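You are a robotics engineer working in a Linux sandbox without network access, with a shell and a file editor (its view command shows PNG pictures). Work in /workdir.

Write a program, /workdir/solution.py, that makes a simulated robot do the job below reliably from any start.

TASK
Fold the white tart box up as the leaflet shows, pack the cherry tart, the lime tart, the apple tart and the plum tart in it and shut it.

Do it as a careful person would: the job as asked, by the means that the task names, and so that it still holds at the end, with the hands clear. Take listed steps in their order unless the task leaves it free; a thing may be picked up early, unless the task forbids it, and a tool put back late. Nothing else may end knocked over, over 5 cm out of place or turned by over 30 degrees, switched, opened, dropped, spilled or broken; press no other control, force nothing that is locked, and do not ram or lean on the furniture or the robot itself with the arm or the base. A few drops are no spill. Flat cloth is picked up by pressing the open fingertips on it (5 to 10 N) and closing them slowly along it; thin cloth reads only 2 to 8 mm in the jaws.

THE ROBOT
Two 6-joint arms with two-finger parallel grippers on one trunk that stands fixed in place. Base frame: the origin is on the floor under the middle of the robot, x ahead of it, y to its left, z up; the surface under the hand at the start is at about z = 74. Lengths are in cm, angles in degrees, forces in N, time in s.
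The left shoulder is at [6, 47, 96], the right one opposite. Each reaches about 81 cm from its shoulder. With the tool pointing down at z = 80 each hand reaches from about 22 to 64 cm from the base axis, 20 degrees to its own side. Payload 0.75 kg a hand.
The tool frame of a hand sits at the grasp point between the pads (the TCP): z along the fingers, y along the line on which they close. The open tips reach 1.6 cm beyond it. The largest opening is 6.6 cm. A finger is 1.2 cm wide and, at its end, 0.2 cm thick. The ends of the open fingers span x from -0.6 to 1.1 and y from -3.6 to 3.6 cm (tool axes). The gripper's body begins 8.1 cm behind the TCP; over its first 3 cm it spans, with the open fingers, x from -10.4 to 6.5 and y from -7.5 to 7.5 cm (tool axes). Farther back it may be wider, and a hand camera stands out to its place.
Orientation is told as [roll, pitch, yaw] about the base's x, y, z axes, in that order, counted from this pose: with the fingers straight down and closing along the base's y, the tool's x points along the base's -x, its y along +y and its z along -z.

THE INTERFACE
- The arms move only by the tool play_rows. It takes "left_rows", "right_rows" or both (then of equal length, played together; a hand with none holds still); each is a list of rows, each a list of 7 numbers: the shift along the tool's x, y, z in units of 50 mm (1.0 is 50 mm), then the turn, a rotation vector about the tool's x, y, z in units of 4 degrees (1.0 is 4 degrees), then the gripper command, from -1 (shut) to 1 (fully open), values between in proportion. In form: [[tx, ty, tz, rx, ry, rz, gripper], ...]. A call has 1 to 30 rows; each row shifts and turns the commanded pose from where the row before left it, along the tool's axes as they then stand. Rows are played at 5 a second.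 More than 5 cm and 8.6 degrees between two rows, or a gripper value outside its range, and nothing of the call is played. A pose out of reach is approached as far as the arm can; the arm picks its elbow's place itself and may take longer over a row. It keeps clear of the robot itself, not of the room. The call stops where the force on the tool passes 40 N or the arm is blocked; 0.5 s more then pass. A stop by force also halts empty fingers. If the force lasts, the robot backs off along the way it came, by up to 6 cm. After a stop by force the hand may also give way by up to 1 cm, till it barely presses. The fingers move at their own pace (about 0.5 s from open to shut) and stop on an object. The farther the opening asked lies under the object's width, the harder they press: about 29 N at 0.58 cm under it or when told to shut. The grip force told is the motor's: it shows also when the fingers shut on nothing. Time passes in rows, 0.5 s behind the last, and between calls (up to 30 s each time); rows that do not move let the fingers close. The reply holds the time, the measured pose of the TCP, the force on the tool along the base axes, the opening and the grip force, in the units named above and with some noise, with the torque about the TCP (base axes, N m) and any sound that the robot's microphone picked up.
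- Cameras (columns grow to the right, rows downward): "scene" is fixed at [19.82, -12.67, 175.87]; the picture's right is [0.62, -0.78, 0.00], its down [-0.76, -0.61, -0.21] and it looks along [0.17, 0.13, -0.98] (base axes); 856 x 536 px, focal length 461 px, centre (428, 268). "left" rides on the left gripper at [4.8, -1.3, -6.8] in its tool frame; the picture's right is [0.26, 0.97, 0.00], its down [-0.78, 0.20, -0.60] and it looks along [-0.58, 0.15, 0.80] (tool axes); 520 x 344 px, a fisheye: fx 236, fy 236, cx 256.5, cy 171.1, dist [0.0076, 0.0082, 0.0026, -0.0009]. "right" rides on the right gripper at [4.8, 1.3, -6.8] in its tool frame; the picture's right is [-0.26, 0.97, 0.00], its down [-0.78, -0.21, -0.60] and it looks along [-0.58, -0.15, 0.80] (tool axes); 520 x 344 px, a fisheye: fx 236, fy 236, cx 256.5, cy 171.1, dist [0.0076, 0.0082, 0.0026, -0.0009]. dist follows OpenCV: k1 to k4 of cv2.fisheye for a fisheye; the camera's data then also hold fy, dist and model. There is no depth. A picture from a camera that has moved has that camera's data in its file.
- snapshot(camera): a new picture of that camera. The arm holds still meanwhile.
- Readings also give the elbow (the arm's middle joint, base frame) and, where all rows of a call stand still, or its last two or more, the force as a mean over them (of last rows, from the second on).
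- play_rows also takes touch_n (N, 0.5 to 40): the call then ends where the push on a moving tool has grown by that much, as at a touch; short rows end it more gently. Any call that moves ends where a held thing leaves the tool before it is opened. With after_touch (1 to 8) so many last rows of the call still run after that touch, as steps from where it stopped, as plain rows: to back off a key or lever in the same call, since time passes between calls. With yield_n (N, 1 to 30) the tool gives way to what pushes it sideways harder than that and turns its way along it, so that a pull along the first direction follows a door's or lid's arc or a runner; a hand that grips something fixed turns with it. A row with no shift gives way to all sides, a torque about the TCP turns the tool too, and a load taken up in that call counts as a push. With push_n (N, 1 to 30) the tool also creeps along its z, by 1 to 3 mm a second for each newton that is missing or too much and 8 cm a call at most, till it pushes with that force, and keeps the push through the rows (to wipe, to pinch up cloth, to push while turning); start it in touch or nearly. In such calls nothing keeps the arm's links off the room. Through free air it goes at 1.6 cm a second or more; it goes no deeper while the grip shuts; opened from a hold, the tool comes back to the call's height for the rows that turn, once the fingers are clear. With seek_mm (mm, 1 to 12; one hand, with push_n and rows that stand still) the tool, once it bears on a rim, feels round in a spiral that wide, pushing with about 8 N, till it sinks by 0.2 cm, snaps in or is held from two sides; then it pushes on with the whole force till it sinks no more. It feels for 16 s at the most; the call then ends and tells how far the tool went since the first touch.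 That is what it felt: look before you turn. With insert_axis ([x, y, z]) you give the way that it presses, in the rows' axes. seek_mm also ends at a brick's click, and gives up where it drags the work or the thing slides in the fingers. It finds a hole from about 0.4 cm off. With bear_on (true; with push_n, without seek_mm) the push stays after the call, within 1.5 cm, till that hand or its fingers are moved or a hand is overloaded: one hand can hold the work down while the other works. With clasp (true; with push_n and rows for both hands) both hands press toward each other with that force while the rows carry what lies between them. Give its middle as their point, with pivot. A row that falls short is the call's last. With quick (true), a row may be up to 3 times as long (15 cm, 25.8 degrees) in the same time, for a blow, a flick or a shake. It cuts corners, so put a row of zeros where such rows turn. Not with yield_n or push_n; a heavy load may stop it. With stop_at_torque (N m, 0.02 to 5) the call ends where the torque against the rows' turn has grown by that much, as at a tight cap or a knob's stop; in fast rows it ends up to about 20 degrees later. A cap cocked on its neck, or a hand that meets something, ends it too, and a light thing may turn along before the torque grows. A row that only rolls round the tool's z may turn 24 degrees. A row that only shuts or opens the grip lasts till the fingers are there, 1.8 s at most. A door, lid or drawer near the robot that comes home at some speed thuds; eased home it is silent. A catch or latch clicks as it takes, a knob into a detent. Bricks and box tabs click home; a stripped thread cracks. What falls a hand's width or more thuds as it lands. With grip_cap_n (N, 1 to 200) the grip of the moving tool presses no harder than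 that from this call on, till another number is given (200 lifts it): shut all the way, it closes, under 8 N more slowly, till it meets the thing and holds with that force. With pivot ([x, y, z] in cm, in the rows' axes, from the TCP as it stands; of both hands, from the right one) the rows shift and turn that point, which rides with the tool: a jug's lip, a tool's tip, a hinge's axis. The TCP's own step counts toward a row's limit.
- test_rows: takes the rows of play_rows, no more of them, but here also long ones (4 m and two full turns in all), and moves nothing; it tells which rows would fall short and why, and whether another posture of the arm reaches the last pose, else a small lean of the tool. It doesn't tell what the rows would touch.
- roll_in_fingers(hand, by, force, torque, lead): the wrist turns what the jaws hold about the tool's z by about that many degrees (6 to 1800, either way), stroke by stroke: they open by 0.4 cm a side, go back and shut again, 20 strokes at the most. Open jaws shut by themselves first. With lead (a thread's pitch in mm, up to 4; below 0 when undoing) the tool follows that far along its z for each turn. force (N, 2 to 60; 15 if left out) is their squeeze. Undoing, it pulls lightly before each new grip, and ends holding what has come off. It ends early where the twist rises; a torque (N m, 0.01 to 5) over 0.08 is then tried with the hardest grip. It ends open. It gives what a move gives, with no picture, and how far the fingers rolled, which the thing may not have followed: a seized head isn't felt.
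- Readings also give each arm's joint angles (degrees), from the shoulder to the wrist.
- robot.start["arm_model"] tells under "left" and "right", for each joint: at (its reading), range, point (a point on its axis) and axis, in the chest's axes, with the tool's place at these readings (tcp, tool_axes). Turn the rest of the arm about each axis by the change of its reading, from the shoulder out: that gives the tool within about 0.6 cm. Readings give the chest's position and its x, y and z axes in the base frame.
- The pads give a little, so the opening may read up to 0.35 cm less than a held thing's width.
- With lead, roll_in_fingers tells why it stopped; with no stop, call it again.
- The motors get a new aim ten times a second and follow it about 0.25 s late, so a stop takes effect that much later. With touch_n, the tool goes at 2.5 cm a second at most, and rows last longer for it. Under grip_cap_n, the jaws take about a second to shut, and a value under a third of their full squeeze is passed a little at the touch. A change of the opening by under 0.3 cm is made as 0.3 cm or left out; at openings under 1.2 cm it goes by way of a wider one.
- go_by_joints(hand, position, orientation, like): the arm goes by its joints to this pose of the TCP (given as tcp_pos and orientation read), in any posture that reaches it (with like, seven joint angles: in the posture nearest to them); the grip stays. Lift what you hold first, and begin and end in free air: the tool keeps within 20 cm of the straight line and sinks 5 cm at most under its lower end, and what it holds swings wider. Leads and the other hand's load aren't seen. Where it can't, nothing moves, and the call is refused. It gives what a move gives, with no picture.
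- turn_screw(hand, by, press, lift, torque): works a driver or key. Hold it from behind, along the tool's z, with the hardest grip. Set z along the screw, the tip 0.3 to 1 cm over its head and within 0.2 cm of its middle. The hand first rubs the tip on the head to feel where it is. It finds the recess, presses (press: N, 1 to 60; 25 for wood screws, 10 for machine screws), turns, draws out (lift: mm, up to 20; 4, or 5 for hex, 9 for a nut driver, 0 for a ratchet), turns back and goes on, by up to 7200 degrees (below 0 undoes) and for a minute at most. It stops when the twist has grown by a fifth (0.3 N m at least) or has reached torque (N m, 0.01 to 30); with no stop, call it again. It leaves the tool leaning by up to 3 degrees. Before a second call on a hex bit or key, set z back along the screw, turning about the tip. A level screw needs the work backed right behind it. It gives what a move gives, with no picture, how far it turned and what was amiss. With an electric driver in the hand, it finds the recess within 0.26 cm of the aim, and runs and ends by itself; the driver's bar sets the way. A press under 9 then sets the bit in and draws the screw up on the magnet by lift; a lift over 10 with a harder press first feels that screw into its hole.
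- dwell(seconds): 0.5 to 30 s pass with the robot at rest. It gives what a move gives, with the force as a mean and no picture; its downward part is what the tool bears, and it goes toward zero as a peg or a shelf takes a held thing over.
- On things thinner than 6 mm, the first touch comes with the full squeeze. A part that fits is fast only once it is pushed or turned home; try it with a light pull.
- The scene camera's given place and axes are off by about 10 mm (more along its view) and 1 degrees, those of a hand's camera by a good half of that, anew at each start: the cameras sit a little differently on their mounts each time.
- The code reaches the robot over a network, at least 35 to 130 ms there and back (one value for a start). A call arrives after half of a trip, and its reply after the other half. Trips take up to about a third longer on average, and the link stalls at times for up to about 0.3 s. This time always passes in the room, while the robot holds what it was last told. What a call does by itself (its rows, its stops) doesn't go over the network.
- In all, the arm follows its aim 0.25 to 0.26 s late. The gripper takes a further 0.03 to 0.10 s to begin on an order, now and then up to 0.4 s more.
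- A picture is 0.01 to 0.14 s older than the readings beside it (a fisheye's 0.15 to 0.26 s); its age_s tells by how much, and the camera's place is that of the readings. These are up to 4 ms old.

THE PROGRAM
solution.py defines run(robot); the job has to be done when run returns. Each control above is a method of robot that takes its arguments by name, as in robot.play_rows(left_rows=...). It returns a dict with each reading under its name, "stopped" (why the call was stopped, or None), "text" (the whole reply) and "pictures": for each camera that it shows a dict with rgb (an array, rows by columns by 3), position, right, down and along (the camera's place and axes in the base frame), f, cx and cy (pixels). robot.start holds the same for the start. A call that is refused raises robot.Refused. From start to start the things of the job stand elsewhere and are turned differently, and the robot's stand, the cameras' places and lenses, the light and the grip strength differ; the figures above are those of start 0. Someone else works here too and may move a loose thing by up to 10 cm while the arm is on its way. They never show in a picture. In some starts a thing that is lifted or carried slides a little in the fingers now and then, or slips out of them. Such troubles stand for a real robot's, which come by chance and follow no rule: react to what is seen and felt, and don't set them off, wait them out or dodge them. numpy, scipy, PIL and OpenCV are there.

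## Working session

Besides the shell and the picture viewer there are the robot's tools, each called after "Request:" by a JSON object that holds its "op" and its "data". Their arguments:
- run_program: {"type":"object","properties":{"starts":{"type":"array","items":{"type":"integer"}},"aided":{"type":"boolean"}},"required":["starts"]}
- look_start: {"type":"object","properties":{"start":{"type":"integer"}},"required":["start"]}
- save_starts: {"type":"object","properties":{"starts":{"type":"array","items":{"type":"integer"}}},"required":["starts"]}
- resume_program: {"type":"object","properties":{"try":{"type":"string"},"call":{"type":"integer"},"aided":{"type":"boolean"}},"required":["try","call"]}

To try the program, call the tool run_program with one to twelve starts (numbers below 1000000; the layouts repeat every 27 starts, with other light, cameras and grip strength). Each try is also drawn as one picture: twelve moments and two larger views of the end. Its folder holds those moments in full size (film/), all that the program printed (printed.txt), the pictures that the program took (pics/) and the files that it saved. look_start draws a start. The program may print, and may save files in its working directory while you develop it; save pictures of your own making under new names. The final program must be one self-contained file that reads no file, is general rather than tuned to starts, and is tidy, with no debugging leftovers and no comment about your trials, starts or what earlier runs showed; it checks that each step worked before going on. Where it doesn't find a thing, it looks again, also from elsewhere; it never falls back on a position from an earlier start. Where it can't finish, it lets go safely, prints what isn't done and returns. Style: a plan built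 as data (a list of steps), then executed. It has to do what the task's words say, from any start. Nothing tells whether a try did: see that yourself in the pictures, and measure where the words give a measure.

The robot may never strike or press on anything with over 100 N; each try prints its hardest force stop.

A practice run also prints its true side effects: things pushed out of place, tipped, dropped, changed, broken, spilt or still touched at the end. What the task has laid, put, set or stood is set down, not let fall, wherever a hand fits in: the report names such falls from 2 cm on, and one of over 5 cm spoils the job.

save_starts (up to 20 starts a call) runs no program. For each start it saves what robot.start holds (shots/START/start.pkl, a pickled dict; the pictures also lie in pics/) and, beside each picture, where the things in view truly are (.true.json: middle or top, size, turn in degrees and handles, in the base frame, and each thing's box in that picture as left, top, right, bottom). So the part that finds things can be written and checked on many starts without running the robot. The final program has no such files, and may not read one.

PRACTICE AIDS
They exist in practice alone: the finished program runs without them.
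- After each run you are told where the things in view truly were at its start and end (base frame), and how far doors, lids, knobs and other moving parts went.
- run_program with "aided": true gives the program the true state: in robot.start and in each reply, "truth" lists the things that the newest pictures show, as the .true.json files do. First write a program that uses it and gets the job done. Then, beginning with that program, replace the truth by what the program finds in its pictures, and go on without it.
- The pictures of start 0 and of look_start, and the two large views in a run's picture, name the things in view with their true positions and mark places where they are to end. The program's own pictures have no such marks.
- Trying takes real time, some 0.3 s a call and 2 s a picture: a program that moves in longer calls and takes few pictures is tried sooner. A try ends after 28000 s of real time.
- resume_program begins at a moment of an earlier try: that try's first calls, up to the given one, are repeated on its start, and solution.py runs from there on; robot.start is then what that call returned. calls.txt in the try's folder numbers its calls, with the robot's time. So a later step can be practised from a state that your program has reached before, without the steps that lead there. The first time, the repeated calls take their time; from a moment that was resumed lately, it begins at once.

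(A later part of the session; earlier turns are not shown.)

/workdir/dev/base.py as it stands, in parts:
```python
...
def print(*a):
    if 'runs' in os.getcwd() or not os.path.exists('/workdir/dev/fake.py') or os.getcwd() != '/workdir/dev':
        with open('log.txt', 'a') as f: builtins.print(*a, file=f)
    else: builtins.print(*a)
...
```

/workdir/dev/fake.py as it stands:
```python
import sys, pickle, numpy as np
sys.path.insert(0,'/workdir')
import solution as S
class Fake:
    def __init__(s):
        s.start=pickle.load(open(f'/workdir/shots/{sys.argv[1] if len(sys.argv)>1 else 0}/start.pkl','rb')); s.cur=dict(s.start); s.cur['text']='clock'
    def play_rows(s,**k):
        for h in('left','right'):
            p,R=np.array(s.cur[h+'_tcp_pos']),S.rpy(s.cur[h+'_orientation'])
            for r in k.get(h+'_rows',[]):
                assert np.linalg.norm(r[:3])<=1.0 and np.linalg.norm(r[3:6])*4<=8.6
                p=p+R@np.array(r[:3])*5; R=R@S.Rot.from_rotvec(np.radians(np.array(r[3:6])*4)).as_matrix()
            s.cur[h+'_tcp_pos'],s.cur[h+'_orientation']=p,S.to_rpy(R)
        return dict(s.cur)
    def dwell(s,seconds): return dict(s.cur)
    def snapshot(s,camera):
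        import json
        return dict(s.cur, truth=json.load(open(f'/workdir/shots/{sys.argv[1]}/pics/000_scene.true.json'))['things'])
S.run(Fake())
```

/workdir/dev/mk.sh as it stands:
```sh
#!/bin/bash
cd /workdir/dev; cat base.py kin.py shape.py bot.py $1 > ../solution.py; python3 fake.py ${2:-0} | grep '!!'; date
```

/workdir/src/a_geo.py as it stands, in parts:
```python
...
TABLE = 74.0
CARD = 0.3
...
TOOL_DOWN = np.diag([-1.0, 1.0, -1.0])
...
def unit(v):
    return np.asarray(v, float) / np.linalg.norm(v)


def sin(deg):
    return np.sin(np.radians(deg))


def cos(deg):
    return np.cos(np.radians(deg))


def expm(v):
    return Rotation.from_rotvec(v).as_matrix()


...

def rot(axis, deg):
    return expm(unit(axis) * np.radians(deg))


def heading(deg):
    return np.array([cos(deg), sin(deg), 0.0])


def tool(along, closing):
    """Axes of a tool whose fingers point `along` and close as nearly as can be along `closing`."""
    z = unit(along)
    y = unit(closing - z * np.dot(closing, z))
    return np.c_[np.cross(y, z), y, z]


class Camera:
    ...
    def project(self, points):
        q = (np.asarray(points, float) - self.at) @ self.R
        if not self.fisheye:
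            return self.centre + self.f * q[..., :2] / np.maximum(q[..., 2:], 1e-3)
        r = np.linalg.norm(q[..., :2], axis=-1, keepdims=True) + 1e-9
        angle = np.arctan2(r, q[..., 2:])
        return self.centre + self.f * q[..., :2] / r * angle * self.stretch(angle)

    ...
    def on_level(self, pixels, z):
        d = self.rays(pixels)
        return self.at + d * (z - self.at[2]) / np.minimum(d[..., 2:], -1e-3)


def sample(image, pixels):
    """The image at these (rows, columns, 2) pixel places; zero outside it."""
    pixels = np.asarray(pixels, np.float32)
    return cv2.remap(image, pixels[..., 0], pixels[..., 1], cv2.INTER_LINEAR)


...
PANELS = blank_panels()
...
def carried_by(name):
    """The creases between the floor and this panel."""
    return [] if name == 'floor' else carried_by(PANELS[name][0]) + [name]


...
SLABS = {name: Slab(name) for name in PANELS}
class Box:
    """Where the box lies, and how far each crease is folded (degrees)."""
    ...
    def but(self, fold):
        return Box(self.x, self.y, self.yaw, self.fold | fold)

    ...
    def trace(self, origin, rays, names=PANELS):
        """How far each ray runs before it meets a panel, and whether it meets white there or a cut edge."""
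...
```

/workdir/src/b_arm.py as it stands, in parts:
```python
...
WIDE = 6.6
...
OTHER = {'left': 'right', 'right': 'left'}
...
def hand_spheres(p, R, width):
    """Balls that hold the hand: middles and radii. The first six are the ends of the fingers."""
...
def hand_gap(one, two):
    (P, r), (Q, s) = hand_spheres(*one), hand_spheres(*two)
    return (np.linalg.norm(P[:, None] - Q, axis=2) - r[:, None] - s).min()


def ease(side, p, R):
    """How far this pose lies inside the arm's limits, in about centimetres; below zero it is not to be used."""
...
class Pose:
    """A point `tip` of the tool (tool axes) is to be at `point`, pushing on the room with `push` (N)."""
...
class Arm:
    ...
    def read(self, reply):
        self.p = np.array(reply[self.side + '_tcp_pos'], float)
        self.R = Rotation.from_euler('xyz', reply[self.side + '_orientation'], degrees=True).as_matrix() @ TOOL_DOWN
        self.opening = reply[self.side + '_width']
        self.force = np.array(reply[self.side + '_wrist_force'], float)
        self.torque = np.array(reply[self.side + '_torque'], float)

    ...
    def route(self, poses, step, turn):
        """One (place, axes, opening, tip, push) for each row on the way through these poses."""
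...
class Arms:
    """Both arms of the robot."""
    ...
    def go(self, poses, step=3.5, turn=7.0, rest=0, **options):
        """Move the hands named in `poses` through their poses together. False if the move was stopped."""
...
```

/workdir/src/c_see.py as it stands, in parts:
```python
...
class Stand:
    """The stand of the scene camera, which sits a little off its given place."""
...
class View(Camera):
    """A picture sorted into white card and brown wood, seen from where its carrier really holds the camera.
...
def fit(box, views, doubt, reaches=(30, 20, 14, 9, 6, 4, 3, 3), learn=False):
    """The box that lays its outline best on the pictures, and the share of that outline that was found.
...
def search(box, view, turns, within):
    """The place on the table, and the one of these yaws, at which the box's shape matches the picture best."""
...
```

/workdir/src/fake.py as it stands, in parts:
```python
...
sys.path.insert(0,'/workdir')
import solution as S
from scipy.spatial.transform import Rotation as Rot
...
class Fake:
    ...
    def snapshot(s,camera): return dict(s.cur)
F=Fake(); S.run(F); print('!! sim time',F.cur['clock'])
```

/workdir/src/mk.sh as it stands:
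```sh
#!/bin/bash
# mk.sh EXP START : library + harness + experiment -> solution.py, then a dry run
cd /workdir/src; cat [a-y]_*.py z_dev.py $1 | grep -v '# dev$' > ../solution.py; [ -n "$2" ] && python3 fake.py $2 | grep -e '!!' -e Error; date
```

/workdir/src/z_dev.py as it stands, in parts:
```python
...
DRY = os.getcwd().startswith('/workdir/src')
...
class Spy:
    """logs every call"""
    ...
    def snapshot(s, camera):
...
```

View /tmp/m.png

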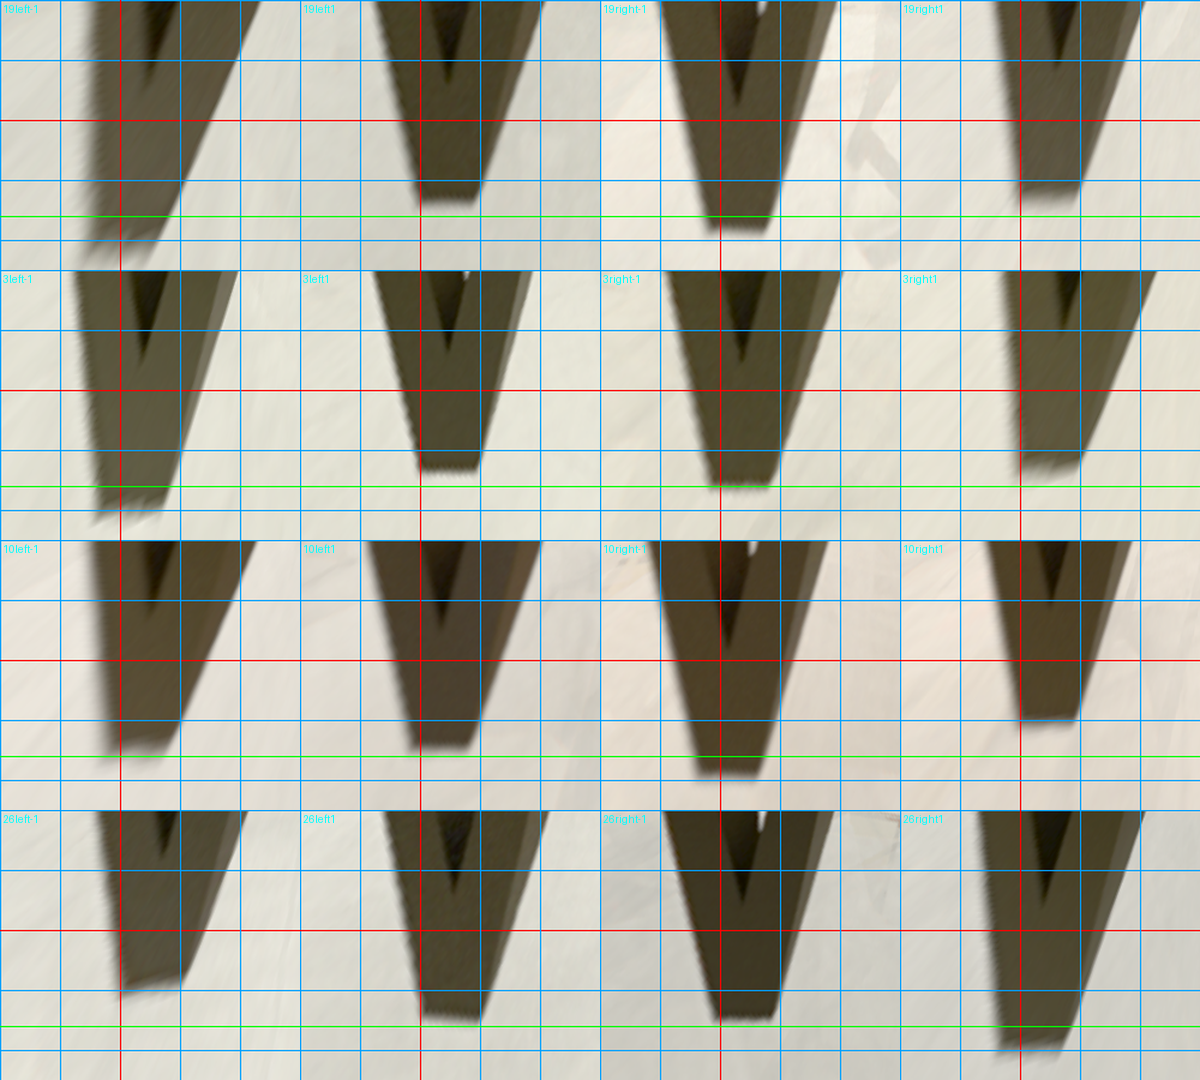

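```bash
cd /workdir/src; python3 - <<'EOF'
g=open('a_geo.py').read()
g+='''
    def distance(self, points):
        """How far each point is from the card, or a little less."""
        frames = self.frames()
        return np.min([((points - t) @ R @ SLABS[name].normals.T - SLABS[name].limits).max(axis=1)
                       for name, (R, t) in frames.items()], axis=0)
'''
open('a_geo.py','w').write(g)
s=open('c_see.py').read()
s+='''

def scan(box, views, names, angles):
    """The box with these creases all at the one of these angles that matches the pictures best."""
    moving = [panel for panel in PANELS if set(names) & set(carried_by(panel))]
    trials = [box.but(dict.fromkeys(names, angle)) for angle in angles]
    scores = np.zeros(len(trials))
    corners = np.vstack([SLABS[panel].points[::4] @ R.T + t for trial in trials[::3] + trials[-1:]
                         for panel, (R, t) in trial.frames().items() if panel in moving])
    for view in views:
        pixels = view.project(corners)
        low = np.maximum(pixels.min(axis=0) - 6, 0)
        high = np.minimum(pixels.max(axis=0) + 6, np.array(view.blue.shape[::-1]) - 1)
        if (high - low).min() < 4:
            continue
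        pitch = max(np.sqrt(np.prod(high - low) / 5000), 1)
        pixels = np.stack(np.meshgrid(*(np.arange(a, b, pitch) for a, b in zip(low, high))), axis=-1)
        ahead = view.on_level(pixels, TABLE)[..., 0]
        evidence = (sample(view.card, pixels) * ((ahead > 27) & (ahead < 62)) - sample(view.wood, pixels)).ravel()
        rays = view.rays(pixels).reshape(-1, 3)
        rest_depth, rest_white = box.trace(view.at, rays, [panel for panel in PANELS if panel not in moving])
        for k, trial in enumerate(trials):
            depth, white = trial.trace(view.at, rays, moving)
            scores[k] += evidence[np.where(depth < rest_depth, white, rest_white)].sum() * pitch ** 2
    return trials[scores.argmax()]
'''
open('c_see.py','w').write(s)
EOF
cat > d_job.py <<'EOF'
from c_see import *  # dev
log = print  # dev


# ---------------------------------------------------------------- looking and getting about

TIP_X, TIP_HALF, TIP_Z = 0.45, 0.5, 1.6
SIGN = {'left': 1, 'right': -1}


class Failed(Exception):
    """A step could not be done."""


def facing(camera_heading, lean_heading=0.0, lean=0.0):
    """Tool axes with the hand's camera tipped toward one heading and the fingers leaning toward another."""
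    return rot(heading(lean_heading - 90), lean) @ rot(Z, camera_heading) @ TOOL_DOWN


def fingertip(R, finger=0, width=0.0):
    """The lowest place of a finger's end (finger: +1 or -1 along the tool's y, 0 for between them)."""
    return np.array([TIP_X - TIP_HALF * np.clip(R[2, 0] / 0.05, -1, 1), finger * width / 2, TIP_Z])


def raised(pose, z):
    """The same pose with the TCP no lower than z."""
    return Pose(np.r_[pose.p[:2], max(pose.p[2], z)], pose.R, (0, 0, 0), pose.width)


class Job:
    """The robot, and what it knows of the box."""

    def __init__(self, robot):
        self.robot = robot
        self.arms = Arms(robot)
        self.stand = Stand()
        self.box = None

    def view(self, camera):
        picture = self.robot.snapshot(camera=camera)['pictures'][camera]
        return View(picture, self.stand if camera == 'scene' else self.arms[camera])

    def look(self, cameras, scans=(), learn=False):
        """Bring the box up to date from new pictures. scans: (creases, angles to try) for what may have moved far."""
        views = [self.view(camera) for camera in cameras]
        doubt = {name: 1.5 for name, angle in self.box.fold.items() if abs(angle) > 2} | {'place': 1.5, 'yaw': 3}
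        doubt |= {name: 6 for names, _ in scans for name in names}
        box = self.box
        for reaches in ((24, 16, 10, 6), (10, 6, 4, 3, 3)):
            for names, angles in scans:
                box = scan(box, views, names, angles)
            box, share = fit(box, views, doubt, reaches, learn and reaches[-1] == 3)
        log('   SEE', np.array([box.x, box.y, box.yaw]), {k: round(v, 1) for k, v in box.fold.items() if abs(v) > .9}, round(share, 2))  # log
        self.box = box
        return share

    def room(self, side, way):
        """The least room that a hand has on its way, from the box and from the other hand."""
        other = self.arms[OTHER[side]]
        least = np.inf
        for p, R, width, *_ in way:
            middles, radii = hand_spheres(p, R, width)
            least = min(least, (self.box.distance(middles) - radii).min(),
                        hand_gap((p, R, width), (*other.want, other.width)) - 1, ease(side, p, R) + 2)
        return least

    def way_to(self, side, pose):
        """Poses that take a hand to `pose` over whatever is in between."""
        arm = self.arms[side]
        here = Pose(*arm.want, (0, 0, 0))
        best = (-np.inf, None)
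        for z in TABLE + np.array([8, 11, 14, 18, 22, 27]):
            up, over = raised(here, z), raised(pose, z)
            over.swing = True
            way = [up] * (here.p[2] < z - 0.5) + [over] + [pose] * (pose.p[2] < z)
            room = self.room(side, arm.route(way[:len(way) - (pose.p[2] < z)], 3, 10)[int(max(z - here.p[2], 0) / 3):])
            if room > best[0] + 0.3:
                best = room, way
            if room > 1.5:
                break
        return best[1]

    def travel(self, **poses):
        self.arms.go({side: self.way_to(side, pose) for side, pose in poses.items()}, step=4.5, turn=8, rest=2)

    def parked(self, side):
        """Out of the other hand's way, with the box in view."""
        point = np.array([27, 31 * SIGN[side], TABLE + 20])
        toward = self.box.point(0, 0) - point
        return Pose(point, facing(np.degrees(np.arctan2(toward[1], toward[0]))), width=WIDE)

    def park(self, *sides):
        poses = {side: self.parked(side) for side in sides}
        poses = {side: pose for side, pose in poses.items() if np.linalg.norm(pose.p - self.arms[side].want[0]) > 2}
        if poses:
            self.travel(**poses)


def find_box(job):
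    """Find the flat blank, and learn from it where the hands and the cameras really are."""
    pictures = job.robot.start['pictures']
    views = [View(pictures['scene'], job.stand)] + [View(pictures[side], job.arms[side]) for side in SIGN]
    box = search(Box(45, 2, 0), views[0], range(-90, 270, 6), 16)
    box, _ = fit(box, views[:1], {'place': 3, 'yaw': 6})
    job.box, _ = fit(box, views, {'place': 3, 'yaw': 6}, learn=True)
    middle = np.clip(job.box.point(0, -6)[1], -6, 6)
    for x, y, z, camera, lean_heading, lean in ((33, 15, 11, -15, 0, 0), (44, 13, 9, -80, 0, 30),
                                                (37, 14, 9, -100, 180, 25), (48, 15, 11, -165, -45, 15)):
        job.travel(**{side: Pose([x, middle + y * sign, TABLE + z], facing(camera * sign, lean_heading * sign, lean))
                      for side, sign in SIGN.items()})
        job.look(SIGN, learn=True)
EOF
cat > e_ops.py <<'EOF'
from d_job import *  # dev


# ---------------------------------------------------------------- folding a panel that lies on the table

SPRING_KEEP, SPRING_BACK = 0.565, 13.0    # a crease keeps this share of what it is folded beyond so many degrees
LENGTH = {'side': 5.15, 'wing': 4.43, 'flap': 4.2, 'inner': 5.0}


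def fold_for(rest):
    """How far a crease has to be folded to come to rest at this angle."""
    return rest / SPRING_KEEP + SPRING_BACK


class Crease:
    """Poses of a hand whose jaws close across a crease, with the inner finger on the panel that stays down."""

    def __init__(self, box, name, station, lean, finger):
        _, at, way, _ = PANELS[name]
        self.out = box.R @ [*way, 0]
        self.axis = np.cross(self.out, Z)
        self.origin = box.point(*at) + station * self.axis
        self.level = tool(sin(lean) * self.axis - cos(lean) * Z, -finger * self.out)
        self.finger = finger

    def pose(self, inside, z, tilt, width, press=0.0, inward=0.0, command=None, share=0.0, rows=1):
        """The inner fingertip is `inside` the crease at height z, and the outer one is raised by `tilt` degrees."""
        R = rot(self.axis, tilt) @ self.level
        tip = fingertip(self.level, self.finger, width)
        point = self.origin - inside * self.out + z * Z
        across = np.array([0, -self.finger * width * share, 0])
        return Pose(point + R @ across, R, tip + across, width if command is None else command,
                    -press * Z - inward * self.out, rows)


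def stroke_moves(crease, length, angle, wanted):
    """One stroke that folds a panel from where it rests toward the angle wanted: a list of (poses, options)."""
    span = length * cos(angle) + CARD / 2 * sin(angle)
    gap = 0.4
    inside = min(WIDE - gap - span, length - 0.3)
    height = length * sin(angle)
    level, press = -2.6, 18
    start = [crease.pose(inside, height + 2, level, WIDE), crease.pose(inside, CARD + 0.4, level, WIDE, rows=2),
             crease.pose(inside, CARD, level, WIDE, press, share=0.12, rows=3)]
    pinch = angle > 26
    if not pinch:
        def width(tilt):
            ahead = np.degrees(np.arcsin(min((height + inside * sin(tilt)) / length, 1)))
            return inside * cos(tilt) + length * cos(ahead)

        grip = [crease.pose(inside, CARD, level, inside + span, press, command=inside + span - 0.4, share=0.12, rows=3)]
        turn = [crease.pose(inside, CARD, tilt, width(tilt), press, 2, width(tilt) - 0.5) for tilt in (10, 28, 46)]
        tilt, closed = 46, width(46)
        moves = [(start, {}), (grip, {'grip_cap_n': 16}), (turn, {})]
    else:
        def reached(tilt):
            return 90 + tilt + np.degrees(np.arcsin(min(inside * cos(tilt) / length, 1)))

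        tilt = next((t for t in range(24, 46, 2) if reached(t) >= wanted), 46)
        folded = min(wanted, reached(tilt))
        closed = (inside * sin(folded) + CARD) / sin(folded - tilt)
        turn = [crease.pose(inside, CARD, level, inside + span, press, command=inside + span - 0.3, rows=2),
                crease.pose(inside, CARD, tilt, inside + span - 0.3, press, 2)]
        turn += [crease.pose(inside, CARD, tilt, w, press, 2) for w in np.linspace(inside + span - 0.3, closed, 9)[1:]]
        turn += [crease.pose(inside, CARD, tilt, closed, press, 2, closed - 0.3, rows=2)]
        moves = [(start, {}), (turn, {'grip_cap_n': 16})]
    back = [crease.pose(inside, CARD, tilt, w, press / 2) for w in np.linspace(closed, WIDE, 5)[1:] if pinch]
    back += [crease.pose(inside, CARD, tilt / 2, WIDE, press / 2), crease.pose(inside, CARD + 0.6, 5, WIDE),
             crease.pose(inside, 9, level, WIDE)]
    return moves + [(back, {})]


def least_ease(side, moves):
    return min(ease(side, pose.p, pose.R) for poses, _ in moves for pose in poses)


def crease_panel(job, name, rest, stations, sides=('left', 'right')):
    """Fold a panel up from the table, stroke by stroke, until it stays at the angle `rest`."""
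    length = LENGTH[name.strip('+-')]

    def moves_for(station, lean, finger):
        return stroke_moves(Crease(job.box, name, station, lean, finger), length, job.box.fold[name], fold_for(rest))

    def merit(option):
        side, station, lean, finger = option
        crease = Crease(job.box, name, station, lean, finger)
        poses = [crease.pose(1, CARD, 0, WIDE), crease.pose(1, CARD, 46, 5), crease.pose(4.8, CARD, 46, 2)]
        view = -crease.level[:, 0] @ (job.box.point(0, -5) - crease.origin)
        return min(least_ease(side, [(poses, {})]), 2) - abs(lean) / 15 + 0.3 * np.sign(view) - abs(station) / 20

    side, *option = max(((side, station, lean, finger) for side in sides for station in stations
                         for lean in range(-24, 25, 6) for finger in (1, -1)), key=merit)
    log('CREASE', name, side, option)  # log
    job.park(OTHER[side])
    job.travel(**{side: Crease(job.box, name, *option).pose(1, 9, -2.6, WIDE)})
    job.look([side], learn=True)
    for _ in range(8):
        if job.box.fold[name] > rest - 6:
            return
        for poses, options in moves_for(*option):
            job.arms.go({side: poses}, rest=2 * (poses[-1].p[2] > TABLE + 8), **options)
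            if poses[-1].push[2] < 0 and poses[-1].width < 6 and poses[-1].R[2, 1] ** 2 > .1: job.view(side)  # log
        job.look([side], [([name], np.arange(0, 100, 3))], learn=True)
    raise Failed(f'the {name} would not fold')
EOF
cat >> z_dev.py <<'EOF'
def dev_run(robot, plan, resume=None, stop=None):
    """resume=(folder, step): go on from the state saved before that step"""
    first = 0
    if resume:
        first = resume[1]; n, job = pickle.load(open(f'/workdir/runs/{resume[0]}/state{first}.pkl', 'rb'))
        spy = Spy(robot, n); job.robot = job.arms.robot = spy
    else:
        spy = Spy(robot); job = Job(spy)
    spy.frame = lambda: job.box or Box(0, 0, 0)
    def save(k):
        job.robot = job.arms.robot = None
        if not DRY: pickle.dump((spy.n, job), open(f'state{k}.pkl', 'wb'))
        job.robot = job.arms.robot = spy
    for k, (step, *args) in list(enumerate(plan))[first:stop]:
        save(k); log(f'STEP {k} after call {spy.n} t={spy.last["clock"]:.0f}', step.__name__, args)
        try: step(job, *args)
        except Failed as e: log('FAILED', e); builtins.print('FAILED', e); return
    save(k + 1); log(f'STEP {k + 1} after call {spy.n} t={spy.last["clock"]:.0f}')
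EOF
cat > x2.py <<'EOF'
PLAN = [(find_box,), (crease_panel, 'side+', 88, (-5, -2.5, 0, 2.5, 5)), (crease_panel, 'side-', 88, (-5, -2.5, 0, 2.5, 5))]
def run(robot): dev_run(robot, PLAN)
EOF
python3 - <<'EOF'
s=open('/workdir/src/fake.py').read()
s=s.replace("F=Fake(); S.run(F)","""FOLD=iter([7,28,77,88]*20)
def look(job,cameras,scans=(),learn=False):
    for names,ang in scans:
        for n in names: job.box=job.box.but({n:min(next(FOLD),max(ang))})
    return 1
S.Job.look=look
F=Fake(); S.run(F)""")
open('/workdir/src/fake.py','w').write(s)
EOF
./mk.sh x2.py; python3 fake.py 13 | cut -c1-150 | grep -v '^\['
```

```text
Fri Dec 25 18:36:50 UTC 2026
STEP 0 after call 0 t=0 find_box []Traceback (most recent call last):
  File "/workdir/src/fake.py", line 28, in <module>
    F=Fake(); S.run(F); print('!! sim time',F.cur['clock'])
              ~~~~~^^^
  File "/workdir/solution.py", line 861, in run
    def run(robot): dev_run(robot, PLAN)
                    ~~~~~~~^^^^^^^^^^^^^
  File "/workdir/solution.py", line 857, in dev_run
    try: step(job, *args)
         ~~~~^^^^^^^^^^^^
  File "/workdir/solution.py", line 675, in find_box
    job.travel(**{side: Pose([x, middle + y * sign, TABLE + z], facing(camera * sign, lean_heading * sign, lean))
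    ~~~~~~~~~~^^^^^^^^^^^^^^^^^^^^^^^^^^^^^^^^^^^^^^^^^^^^^^^^^^^^^^^^^^^^^^^^^^^^^^^^^^^^^^^^^^^^^^^^^^^^^^^^^^^
                  for side, sign in SIGN.items()})
                  ^^^^^^^^^^^^^^^^^^^^^^^^^^^^^^^^
  File "/workdir/solution.py", line 650, in travel
    self.arms.go({side: self.way_to(side, pose) for side, pose in poses.items()}, step=4.5, turn=8, rest=2)
                        ~~~~~~~~~~~^^^^^^^^^^^^
  File "/workdir/solution.py", line 641, in way_to
    way = [up] * (here.p[2] < z - 0.5) + [over] + [pose] * (pose.p[2] < z)
          ~~~~~^~~~~~~~~~~~~~~~~~~~~~~
TypeError: can't multiply sequence by non-int of type 'numpy.bool'
```

```bash
cd /workdir/src; python3 - <<'EOF'
s=open('d_job.py').read()
a=s.index("            way = [up] *"); b=s.index("            if room > best")
s=s[:a]+'''            way = ([up] if here.p[2] < z - 0.5 else []) + [over]
            room = self.room(side, arm.route(way, 3, 10)[int(max(z - here.p[2], 0) / 3):])
            way += [pose] if pose.p[2] < z else []
'''+s[b:]
open('d_job.py','w').write(s)
EOF
./mk.sh x2.py; python3 fake.py 13 | cut -c1-150 | grep -v '^\['; python3 fake.py 3 | grep -e '!!' -e CREASE; python3 fake.py 10 | grep -e '!!' -e CREASE; python3 fake.py 26 | grep -e '!!' -e CREASE
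```

```text
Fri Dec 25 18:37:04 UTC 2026
STEP 0 after call 0 t=0 find_box []
STEP 1 after call 4 t=11 crease_panel ['side+', 88, (-5, -2.5, 0, 2.5, 5)]
CREASE side+ right [5, -18, 1]
   [10] right TRUTH ([38.8, 4.7, 74.1], -14.0, 0) {}
   [15] right TRUTH ([38.8, 4.7, 74.1], -14.0, 0) {}
   [19] right TRUTH ([38.8, 4.7, 74.1], -14.0, 0) {}
   [23] right TRUTH ([38.8, 4.7, 74.1], -14.0, 0) {}
STEP 2 after call 24 t=54 crease_panel ['side-', 88, (-5, -2.5, 0, 2.5, 5)]
CREASE side- right [-5, 24, 1]
   [29] right TRUTH ([38.8, 4.7, 74.1], -14.0, 0) {}
   [34] right TRUTH ([38.8, 4.7, 74.1], -14.0, 0) {}
   [38] right TRUTH ([38.8, 4.7, 74.1], -14.0, 0) {}
   [42] right TRUTH ([38.8, 4.7, 74.1], -14.0, 0) {}
STEP 3 after call 43 t=95
!! sim time 95.2
CREASE side+ right [5, -24, -1]
   !!EASE 10 right [-1.2  5. ] [  52.13   63.07   62.71  -46.99   23.62 -173.61]
   !!EASE 12 right [-0.9  1. ] [  52.17   63.08   62.76  -48.25   23.65 -172.61]
   !!EASE 15 right [-1.1  5. ] [  52.19   63.06   62.79  -47.15   23.6  -173.39]
   !!EASE 17 right [-0.8  1. ] [  52.21   63.08   62.81  -48.37   23.64 -172.45]
   !!EASE 19 right [-2.5  6. ] [  52.06   62.8    62.66  -42.15   23.66 -177.41]
   !!EASE 21 right [-0.8  6. ] [ 50.72  63.09  60.65 -31.09  24.53 172.37]
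   !!EASE 23 right [-1.7 13. ] [ 54.48  60.99  66.06 -27.96  23.63 175.19]
   !!EASE 25 right [-1.2  0. ] [ 53.95  61.03  65.43 -26.81  23.96 173.59]
CREASE side- left [5, -24, 1]
!! sim time 103.00000000000003
CREASE side+ left [-5, 0, -1]
CREASE side- left [5, -6, 1]
!! sim time 91.60000000000001
CREASE side+ right [5, 0, -1]
   !!EASE 10 right [-2.8  4. ] [  50.73   63.15   56.96  -32.85   56.24 -178.4 ]
   !!EASE 12 right [-2.6  2. ] [  50.82   63.14   57.06  -33.79   56.23 -177.75]
   !!EASE 15 right [-2.8  4. ] [  50.78   63.14   57.02  -32.87   56.22 -178.31]
   !!EASE 17 right [-2.6  2. ] [  50.86   63.14   57.09  -33.8    56.22 -177.7 ]
   !!EASE 19 right [-3.  5.] [ 50.23  63.07  56.44 -29.25  56.51 178.91]
   !!EASE 21 right [-2.4  6. ] [  51.31   62.82   57.56  -33.84   56.31 -177.21]
   !!EASE 23 right [-2.8  5. ] [  53.28   61.48   59.43  -28.28   56.55 -178.29]
   !!EASE 25 right [-2.9  3. ] [  52.92   61.46   59.13  -28.19   56.69 -178.79]
CREASE side- right [-5, 12, -1]
!! sim time 100.40000000000002
```

```bash
cd /workdir/src; python3 - <<'EOF'
s=open('e_ops.py').read()
s=s.replace("poses = [crease.pose(1, CARD, 0, WIDE), crease.pose(1, CARD, 46, 5), crease.pose(4.8, CARD, 46, 2)]","poses = [crease.pose(1, CARD, tilt, WIDE) for tilt in (-3, 14, 30, 46)] + [crease.pose(4.8, CARD, 40, 2)]")
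open('e_ops.py','w').write(s)
s=open('a_geo.py').read()
s=s.replace('''def rot(axis, deg):
    return expm(unit(axis) * np.radians(deg))''','''def rot(axis, deg):
    x, y, z = unit(axis)
    K = np.array([[0, -z, y], [z, 0, -x], [-y, x, 0]])
    return np.eye(3) + sin(deg) * K + (1 - cos(deg)) * K @ K''')
open('a_geo.py','w').write(s)
EOF
./mk.sh x2.py; for s in 13 3 10 26; do python3 fake.py $s | grep -e '!!' -e CREASE; done
```

```text
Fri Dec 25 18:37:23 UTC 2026
CREASE side+ right [5, -18, 1]
CREASE side- left [5, -18, 1]
!! sim time 95.00000000000001
CREASE side+ left [-5, 24, -1]
   !!EASE 9 left [-1.2  6. ] [ -36.97   53.89   84.54 -114.42    8.44 -173.62]
   !!EASE 11 left [-1.2  0. ] [ -36.98   53.91   84.57 -116.26    8.49 -171.69]
   !!EASE 14 left [-1.2  6. ] [ -37.01   53.88   84.69 -115.28    8.48 -172.76]
   !!EASE 16 left [-1.2  0. ] [ -37.01   53.9    84.69 -117.01    8.52 -170.96]
   !!EASE 18 left [-3.  7.] [ -37.09   53.38   85.17 -109.58    8.36 -178.85]
   !!EASE 20 left [-1.2  4. ] [ -37.15   53.24   85.47 -118.1     8.49 -169.96]
CREASE side- left [5, -24, 1]
!! sim time 91.00000000000001
CREASE side+ left [-5, 0, -1]
CREASE side- left [5, -6, 1]
!! sim time 91.80000000000001
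CREASE side+ right [5, -6, 1]
CREASE side- right [-5, 6, -1]
!! sim time 91.60000000000001
```

Request:
{"op": "run_program", "data": {"starts": [13,10,26], "aided": true}}

```text
start 13: the program crashed; ended at 0 s after 0 calls; force stops 0; side effects: none; picture: runs/025_start13/film.png
truly, at the start (base frame, cm): white tart box middle [38.8, 4.7, 74.1], turned 166.0 degrees; cherry tart middle [36.0, 32.2, 74.9], turned -83.0 degrees; white tart box inside top [38.8, 4.6, 74.3], turned 166.0 degrees; lime tart middle [40.4, -31.6, 74.9], turned 25.0 degrees; apple tart middle [67.8, 19.0, 74.9], turned 132.0 degrees; plum tart middle [50.7, -27.3, 74.9], turned 105.0 degrees; white tart box right front ear middle [31.1, 17.8, 74.1], turned to -0.0 degrees (shut 90.0, open 0.0); white tart box right side middle [28.4, 7.4, 74.1], turned to -0.0 degrees (shut 90.0, open 0.0); white tart box front wall middle [41.5, 15.1, 74.1], turned to -0.0 degrees (shut 90.0, open 0.0); white tart box wall top middle [42.2, 17.9, 74.1], turned to -0.0 degrees (shut 90.0, open 0.0); white tart box inner wall middle [42.9, 20.7, 74.1], turned to -0.0 degrees (shut 90.0, open 0.0); white tart box right back ear middle [25.8, -3.0, 74.1], turned to 0.0 degrees (shut 90.0, open 0.0); white tart box lid middle [33.6, -15.6, 74.1], turned to 0.0 degrees (shut 90.0, open 0.0); white tart box back wall middle [36.2, -5.7, 74.1], turned to -0.0 degrees (shut 90.0, open 0.0); white tart box left front ear middle [51.8, 12.5, 74.1], turned to -0.0 degrees (shut 90.0, open 0.0); white tart box right lid wing middle [24.2, -13.5, 74.1], turned to 0.0 degrees (shut 90.0, open 0.0)
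truly, at the end (base frame, cm): white tart box middle [38.8, 4.7, 74.1], turned 166.0 degrees; cherry tart middle [36.0, 32.2, 74.9], turned -83.0 degrees; white tart box inside top [38.8, 4.6, 74.3], turned 166.0 degrees; lime tart middle [40.4, -31.6, 74.9], turned 25.0 degrees; apple tart middle [67.8, 19.0, 74.9], turned 132.0 degrees; plum tart middle [50.7, -27.3, 74.9], turned 105.0 degrees; white tart box right front ear middle [31.1, 17.8, 74.1], turned to -0.0 degrees (shut 90.0, open 0.0); white tart box right side middle [28.4, 7.4, 74.1], turned to -0.0 degrees (shut 90.0, open 0.0); white tart box front wall middle [41.5, 15.1, 74.1], turned to -0.0 degrees (shut 90.0, open 0.0); white tart box wall top middle [42.2, 17.9, 74.1], turned to -0.0 degrees (shut 90.0, open 0.0); white tart box inner wall middle [42.9, 20.7, 74.1], turned to -0.0 degrees (shut 90.0, open 0.0); white tart box right back ear middle [25.8, -3.0, 74.1], turned to 0.0 degrees (shut 90.0, open 0.0); white tart box lid middle [33.6, -15.6, 74.1], turned to 0.0 degrees (shut 90.0, open 0.0); white tart box back wall middle [36.2, -5.7, 74.1], turned to -0.0 degrees (shut 90.0, open 0.0); white tart box left front ear middle [51.8, 12.5, 74.1], turned to -0.0 degrees (shut 90.0, open 0.0); white tart box right lid wing middle [24.2, -13.5, 74.1], turned to 0.0 degrees (shut 90.0, open 0.0)
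truly, parts that move: white tart box right front ear turns from 90 (shut) to 0 (open) degrees: -0 at the start, -0 to -0 on the way, -0 at the end; white tart box right side turns from 90 (shut) to 0 (open) degrees: -0 at the start, -0 to -0 on the way, -0 at the end; white tart box front wall turns from 90 (shut) to 0 (open) degrees: -0 at the start, -0 to -0 on the way, -0 at the end; white tart box wall top turns from 90 (shut) to 0 (open) degrees: -0 at the start, -0 to -0 on the way, -0 at the end; white tart box inner wall turns from 90 (shut) to 0 (open) degrees: -0 at the start, -0 to -0 on the way, -0 at the end; white tart box right back ear turns from 90 (shut) to 0 (open) degrees: 0 at the start, 0 to 0 on the way, 0 at the end; white tart box lid turns from 90 (shut) to 0 (open) degrees: 0 at the start, 0 to 0 on the way, 0 at the end; white tart box back wall turns from 90 (shut) to 0 (open) degrees: -0 at the start, -0 to -0 on the way, -0 at the end
Traceback (most recent call last):
  File "solution.py", line 864, in run
    def run(robot): dev_run(robot, PLAN)
                    ~~~~~~~^^^^^^^^^^^^^
  File "solution.py", line 859, in dev_run
    save(k); log(f'STEP {k} after call {spy.n} t={spy.last["clock"]:.0f}', step.__name__, args)
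    ~~~~^^^
  File "solution.py", line 856, in save
    if not DRY: pickle.dump((spy.n, job), open(f'state{k}.pkl', 'wb'))
                ~~~~~~~~~~~^^^^^^^^^^^^^^^^^^^^^^^^^^^^^^^^^^^^^^^^^^^
_pickle.PicklingError: Can't pickle <class '<run_path>.Job'>: import of module '<run_path>' failed

start 10: the program crashed; ended at 0 s after 0 calls; force stops 0; side effects: none; picture: runs/025_start10/film.png
truly, at the start (base frame, cm): white tart box middle [39.6, -1.8, 74.1], turned -154.0 degrees; cherry tart middle [32.8, 33.5, 74.9], turned -168.0 degrees; white tart box inside top [39.7, -1.9, 74.3], turned -154.0 degrees; lime tart middle [35.7, -34.5, 74.9], turned -86.0 degrees; apple tart middle [44.4, 29.8, 74.9], turned 101.0 degrees; plum tart middle [55.6, -37.2, 74.9], turned 95.0 degrees; white tart box right back ear middle [34.6, -16.0, 74.1], turned to 0.0 degrees (shut 90.0, open 0.0); white tart box inner wall middle [32.5, 13.1, 74.1], turned to 0.0 degrees (shut 90.0, open 0.0); white tart box wall top middle [33.7, 10.5, 74.1], turned to -0.0 degrees (shut 90.0, open 0.0); white tart box right side middle [30.0, -6.4, 74.1], turned to -0.0 degrees (shut 90.0, open 0.0); white tart box front wall middle [35.0, 7.9, 74.1], turned to -0.0 degrees (shut 90.0, open 0.0); white tart box back wall middle [44.3, -11.4, 74.1], turned to -0.0 degrees (shut 90.0, open 0.0); white tart box left front ear middle [44.6, 12.6, 74.1], turned to -0.0 degrees (shut 90.0, open 0.0); white tart box right lid wing middle [40.1, -25.1, 74.1], turned to 0.0 degrees (shut 90.0, open 0.0); white tart box right front ear middle [25.3, 3.3, 74.1], turned to -0.0 degrees (shut 90.0, open 0.0); white tart box lid middle [48.6, -20.6, 74.1], turned to 0.0 degrees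 (shut 90.0, open 0.0)
truly, at the end (base frame, cm): white tart box middle [39.6, -1.8, 74.1], turned -154.0 degrees; cherry tart middle [32.8, 33.5, 74.9], turned -168.0 degrees; white tart box inside top [39.7, -1.9, 74.3], turned -154.0 degrees; lime tart middle [35.7, -34.5, 74.9], turned -86.0 degrees; apple tart middle [44.4, 29.8, 74.9], turned 101.0 degrees; plum tart middle [55.6, -37.2, 74.9], turned 95.0 degrees; white tart box right back ear middle [34.6, -16.0, 74.1], turned to 0.0 degrees (shut 90.0, open 0.0); white tart box inner wall middle [32.5, 13.1, 74.1], turned to 0.0 degrees (shut 90.0, open 0.0); white tart box wall top middle [33.7, 10.5, 74.1], turned to -0.0 degrees (shut 90.0, open 0.0); white tart box right side middle [30.0, -6.4, 74.1], turned to -0.0 degrees (shut 90.0, open 0.0); white tart box front wall middle [35.0, 7.9, 74.1], turned to -0.0 degrees (shut 90.0, open 0.0); white tart box back wall middle [44.3, -11.4, 74.1], turned to -0.0 degrees (shut 90.0, open 0.0); white tart box left front ear middle [44.6, 12.6, 74.1], turned to -0.0 degrees (shut 90.0, open 0.0); white tart box right lid wing middle [40.1, -25.1, 74.1], turned to 0.0 degrees (shut 90.0, open 0.0); white tart box right front ear middle [25.3, 3.3, 74.1], turned to -0.0 degrees (shut 90.0, open 0.0); white tart box lid middle [48.6, -20.6, 74.1], turned to 0.0 degrees (shut 90.0, open 0.0)
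truly, parts that move: white tart box right back ear turns from 90 (shut) to 0 (open) degrees: 0 at the start, 0 to 0 on the way, 0 at the end; white tart box inner wall turns from 90 (shut) to 0 (open) degrees: 0 at the start, 0 to 0 on the way, 0 at the end; white tart box wall top turns from 90 (shut) to 0 (open) degrees: -0 at the start, -0 to -0 on the way, -0 at the end; white tart box right side turns from 90 (shut) to 0 (open) degrees: -0 at the start, -0 to -0 on the way, -0 at the end; white tart box front wall turns from 90 (shut) to 0 (open) degrees: -0 at the start, -0 to -0 on the way, -0 at the end; white tart box back wall turns from 90 (shut) to 0 (open) degrees: -0 at the start, -0 to -0 on the way, -0 at the end; white tart box left front ear turns from 90 (shut) to 0 (open) degrees: -0 at the start, -0 to -0 on the way, -0 at the end; white tart box right lid wing turns from 90 (shut) to 0 (open) degrees: 0 at the start, 0 to 0 on the way, 0 at the end
Traceback (most recent call last):
  File "solution.py", line 864, in run
    def run(robot): dev_run(robot, PLAN)
                    ~~~~~~~^^^^^^^^^^^^^
  File "solution.py", line 859, in dev_run
    save(k); log(f'STEP {k} after call {spy.n} t={spy.last["clock"]:.0f}', step.__name__, args)
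    ~~~~^^^
  File "solution.py", line 856, in save
    if not DRY: pickle.dump((spy.n, job), open(f'state{k}.pkl', 'wb'))
                ~~~~~~~~~~~^^^^^^^^^^^^^^^^^^^^^^^^^^^^^^^^^^^^^^^^^^^
_pickle.PicklingError: Can't pickle <class '<run_path>.Job'>: import of module '<run_path>' failed

start 26: the program crashed; ended at 0 s after 0 calls; force stops 0; side effects: none; picture: runs/025_start26/film.png
truly, at the start (base frame, cm): white tart box middle [41.9, -0.5, 74.1], turned 158.0 degrees; cherry tart middle [40.4, 25.7, 74.9], turned 100.0 degrees; white tart box inside top [41.8, -0.6, 74.3], turned 158.0 degrees; lime tart middle [38.1, -38.6, 74.9], turned -127.0 degrees; apple tart middle [48.7, 24.2, 74.9], turned 91.0 degrees; plum tart middle [47.0, -37.2, 74.9], turned 24.0 degrees; white tart box lid middle [34.0, -19.8, 74.1], turned to 0.0 degrees (shut 90.0, open 0.0); white tart box left lid wing middle [42.8, -23.8, 74.1], turned to 0.0 degrees (shut 90.0, open 0.0); white tart box back wall middle [37.8, -10.4, 74.1], turned to -0.0 degrees (shut 90.0, open 0.0); white tart box right front ear middle [36.0, 13.5, 74.1], turned to -0.0 degrees (shut 90.0, open 0.0); white tart box left back ear middle [47.7, -14.4, 74.1], turned to 0.0 degrees (shut 90.0, open 0.0); white tart box lid flap middle [30.3, -28.9, 74.1], turned to 0.0 degrees (shut 90.0, open 0.0); white tart box right lid wing middle [24.9, -16.5, 74.1], turned to 0.0 degrees (shut 90.0, open 0.0); white tart box right side middle [31.9, 3.6, 74.1], turned to -0.0 degrees (shut 90.0, open 0.0); white tart box front wall middle [45.9, 9.5, 74.1], turned to -0.0 degrees (shut 90.0, open 0.0); white tart box right back ear middle [27.9, -6.3, 74.1], turned to 0.0 degrees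 (shut 90.0, open 0.0)
truly, at the end (base frame, cm): white tart box middle [41.9, -0.5, 74.1], turned 158.0 degrees; cherry tart middle [40.4, 25.7, 74.9], turned 100.0 degrees; white tart box inside top [41.8, -0.6, 74.3], turned 158.0 degrees; lime tart middle [38.1, -38.6, 74.9], turned -127.0 degrees; apple tart middle [48.7, 24.2, 74.9], turned 91.0 degrees; plum tart middle [47.0, -37.2, 74.9], turned 24.0 degrees; white tart box lid middle [34.0, -19.8, 74.1], turned to 0.0 degrees (shut 90.0, open 0.0); white tart box left lid wing middle [42.8, -23.8, 74.1], turned to 0.0 degrees (shut 90.0, open 0.0); white tart box back wall middle [37.8, -10.4, 74.1], turned to -0.0 degrees (shut 90.0, open 0.0); white tart box right front ear middle [36.0, 13.5, 74.1], turned to -0.0 degrees (shut 90.0, open 0.0); white tart box left back ear middle [47.7, -14.4, 74.1], turned to 0.0 degrees (shut 90.0, open 0.0); white tart box lid flap middle [30.3, -28.9, 74.1], turned to 0.0 degrees (shut 90.0, open 0.0); white tart box right lid wing middle [24.9, -16.5, 74.1], turned to 0.0 degrees (shut 90.0, open 0.0); white tart box right side middle [31.9, 3.6, 74.1], turned to -0.0 degrees (shut 90.0, open 0.0); white tart box front wall middle [45.9, 9.5, 74.1], turned to -0.0 degrees (shut 90.0, open 0.0); white tart box right back ear middle [27.9, -6.3, 74.1], turned to 0.0 degrees (shut 90.0, open 0.0)
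truly, parts that move: white tart box lid turns from 90 (shut) to 0 (open) degrees: 0 at the start, 0 to 0 on the way, 0 at the end; white tart box left lid wing turns from 90 (shut) to 0 (open) degrees: 0 at the start, 0 to 0 on the way, 0 at the end; white tart box back wall turns from 90 (shut) to 0 (open) degrees: -0 at the start, -0 to -0 on the way, -0 at the end; white tart box right front ear turns from 90 (shut) to 0 (open) degrees: -0 at the start, -0 to -0 on the way, -0 at the end; white tart box left back ear turns from 90 (shut) to 0 (open) degrees: 0 at the start, 0 to 0 on the way, 0 at the end; white tart box lid flap turns from 90 (shut) to 0 (open) degrees: 0 at the start, 0 to 0 on the way, 0 at the end; white tart box right lid wing turns from 90 (shut) to 0 (open) degrees: 0 at the start, 0 to 0 on the way, 0 at the end; white tart box right side turns from 90 (shut) to 0 (open) degrees: -0 at the start, -0 to -0 on the way, -0 at the end
Traceback (most recent call last):
  File "solution.py", line 864, in run
    def run(robot): dev_run(robot, PLAN)
                    ~~~~~~~^^^^^^^^^^^^^
  File "solution.py", line 859, in dev_run
    save(k); log(f'STEP {k} after call {spy.n} t={spy.last["clock"]:.0f}', step.__name__, args)
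    ~~~~^^^
  File "solution.py", line 856, in save
    if not DRY: pickle.dump((spy.n, job), open(f'state{k}.pkl', 'wb'))
                ~~~~~~~~~~~^^^^^^^^^^^^^^^^^^^^^^^^^^^^^^^^^^^^^^^^^^^
_pickle.PicklingError: Can't pickle <class '<run_path>.Job'>: import of module '<run_path>' failed
```

```bash
cd /workdir/src; python3 - <<'EOF'
s=open('z_dev.py').read()
s=s.replace("def dev_run(",'''class Pick(pickle.Pickler):
    def persistent_id(self, obj): return obj.__name__ if isinstance(obj, type) and obj.__module__ == __name__ else None
class Unpick(pickle.Unpickler):
    def persistent_load(self, name): return globals()[name]
def dev_run(''')
s=s.replace("pickle.load(open(f'/workdir/runs/{resume[0]}/state{first}.pkl', 'rb'))","Unpick(open(f'/workdir/runs/{resume[0]}/state{first}.pkl', 'rb')).load()")
s=s.replace("if not DRY: pickle.dump((spy.n, job), open(f'state{k}.pkl', 'wb'))","with open('/tmp/state.pkl' if DRY else f'state{k}.pkl', 'wb') as f: Pick(f).dump((spy.n, job))")
open('z_dev.py','w').write(s)
s=open('fake.py').read()
s=s.replace("import solution as S","import runpy, types\nS=types.SimpleNamespace(**runpy.run_path('/workdir/solution.py'))")
s=s.replace("S.Job.look=look","if not os.environ.get('REAL_LOOK'): S.Job.look=look")
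open('fake.py','w').write(s)
EOF
./mk.sh x2.py 13; REAL_LOOK=1 python3 fake.py 13 2>&1 | grep -v '^\[' | tail -8 | cut -c1-200
```

```text
!! sim time 95.00000000000001
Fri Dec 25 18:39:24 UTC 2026
   [57] right TRUTH ([38.8, 4.7, 74.1], -14.0, 0) {}
   SEE [ 38.53   5.49 -15.33] {'side+': np.float64(-1.3)} 0.89
   [61] right TRUTH ([38.8, 4.7, 74.1], -14.0, 0) {}
   [63] right TRUTH ([38.8, 4.7, 74.1], -14.0, 0) {}
   SEE [ 38.53   5.49 -15.33] {'side+': np.float64(-1.3)} 0.89
FAILED the side+ would not fold
FAILED the side+ would not fold
!! sim time 86.40000000000005
```

```bash
cd /workdir/src; sed -i 's/{k: round(v, 1) for k, v in box.fold/{k: round(float(v), 1) for k, v in box.fold/' d_job.py; ./mk.sh x2.py 13
```

```text
!! sim time 95.00000000000001
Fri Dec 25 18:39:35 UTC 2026
```

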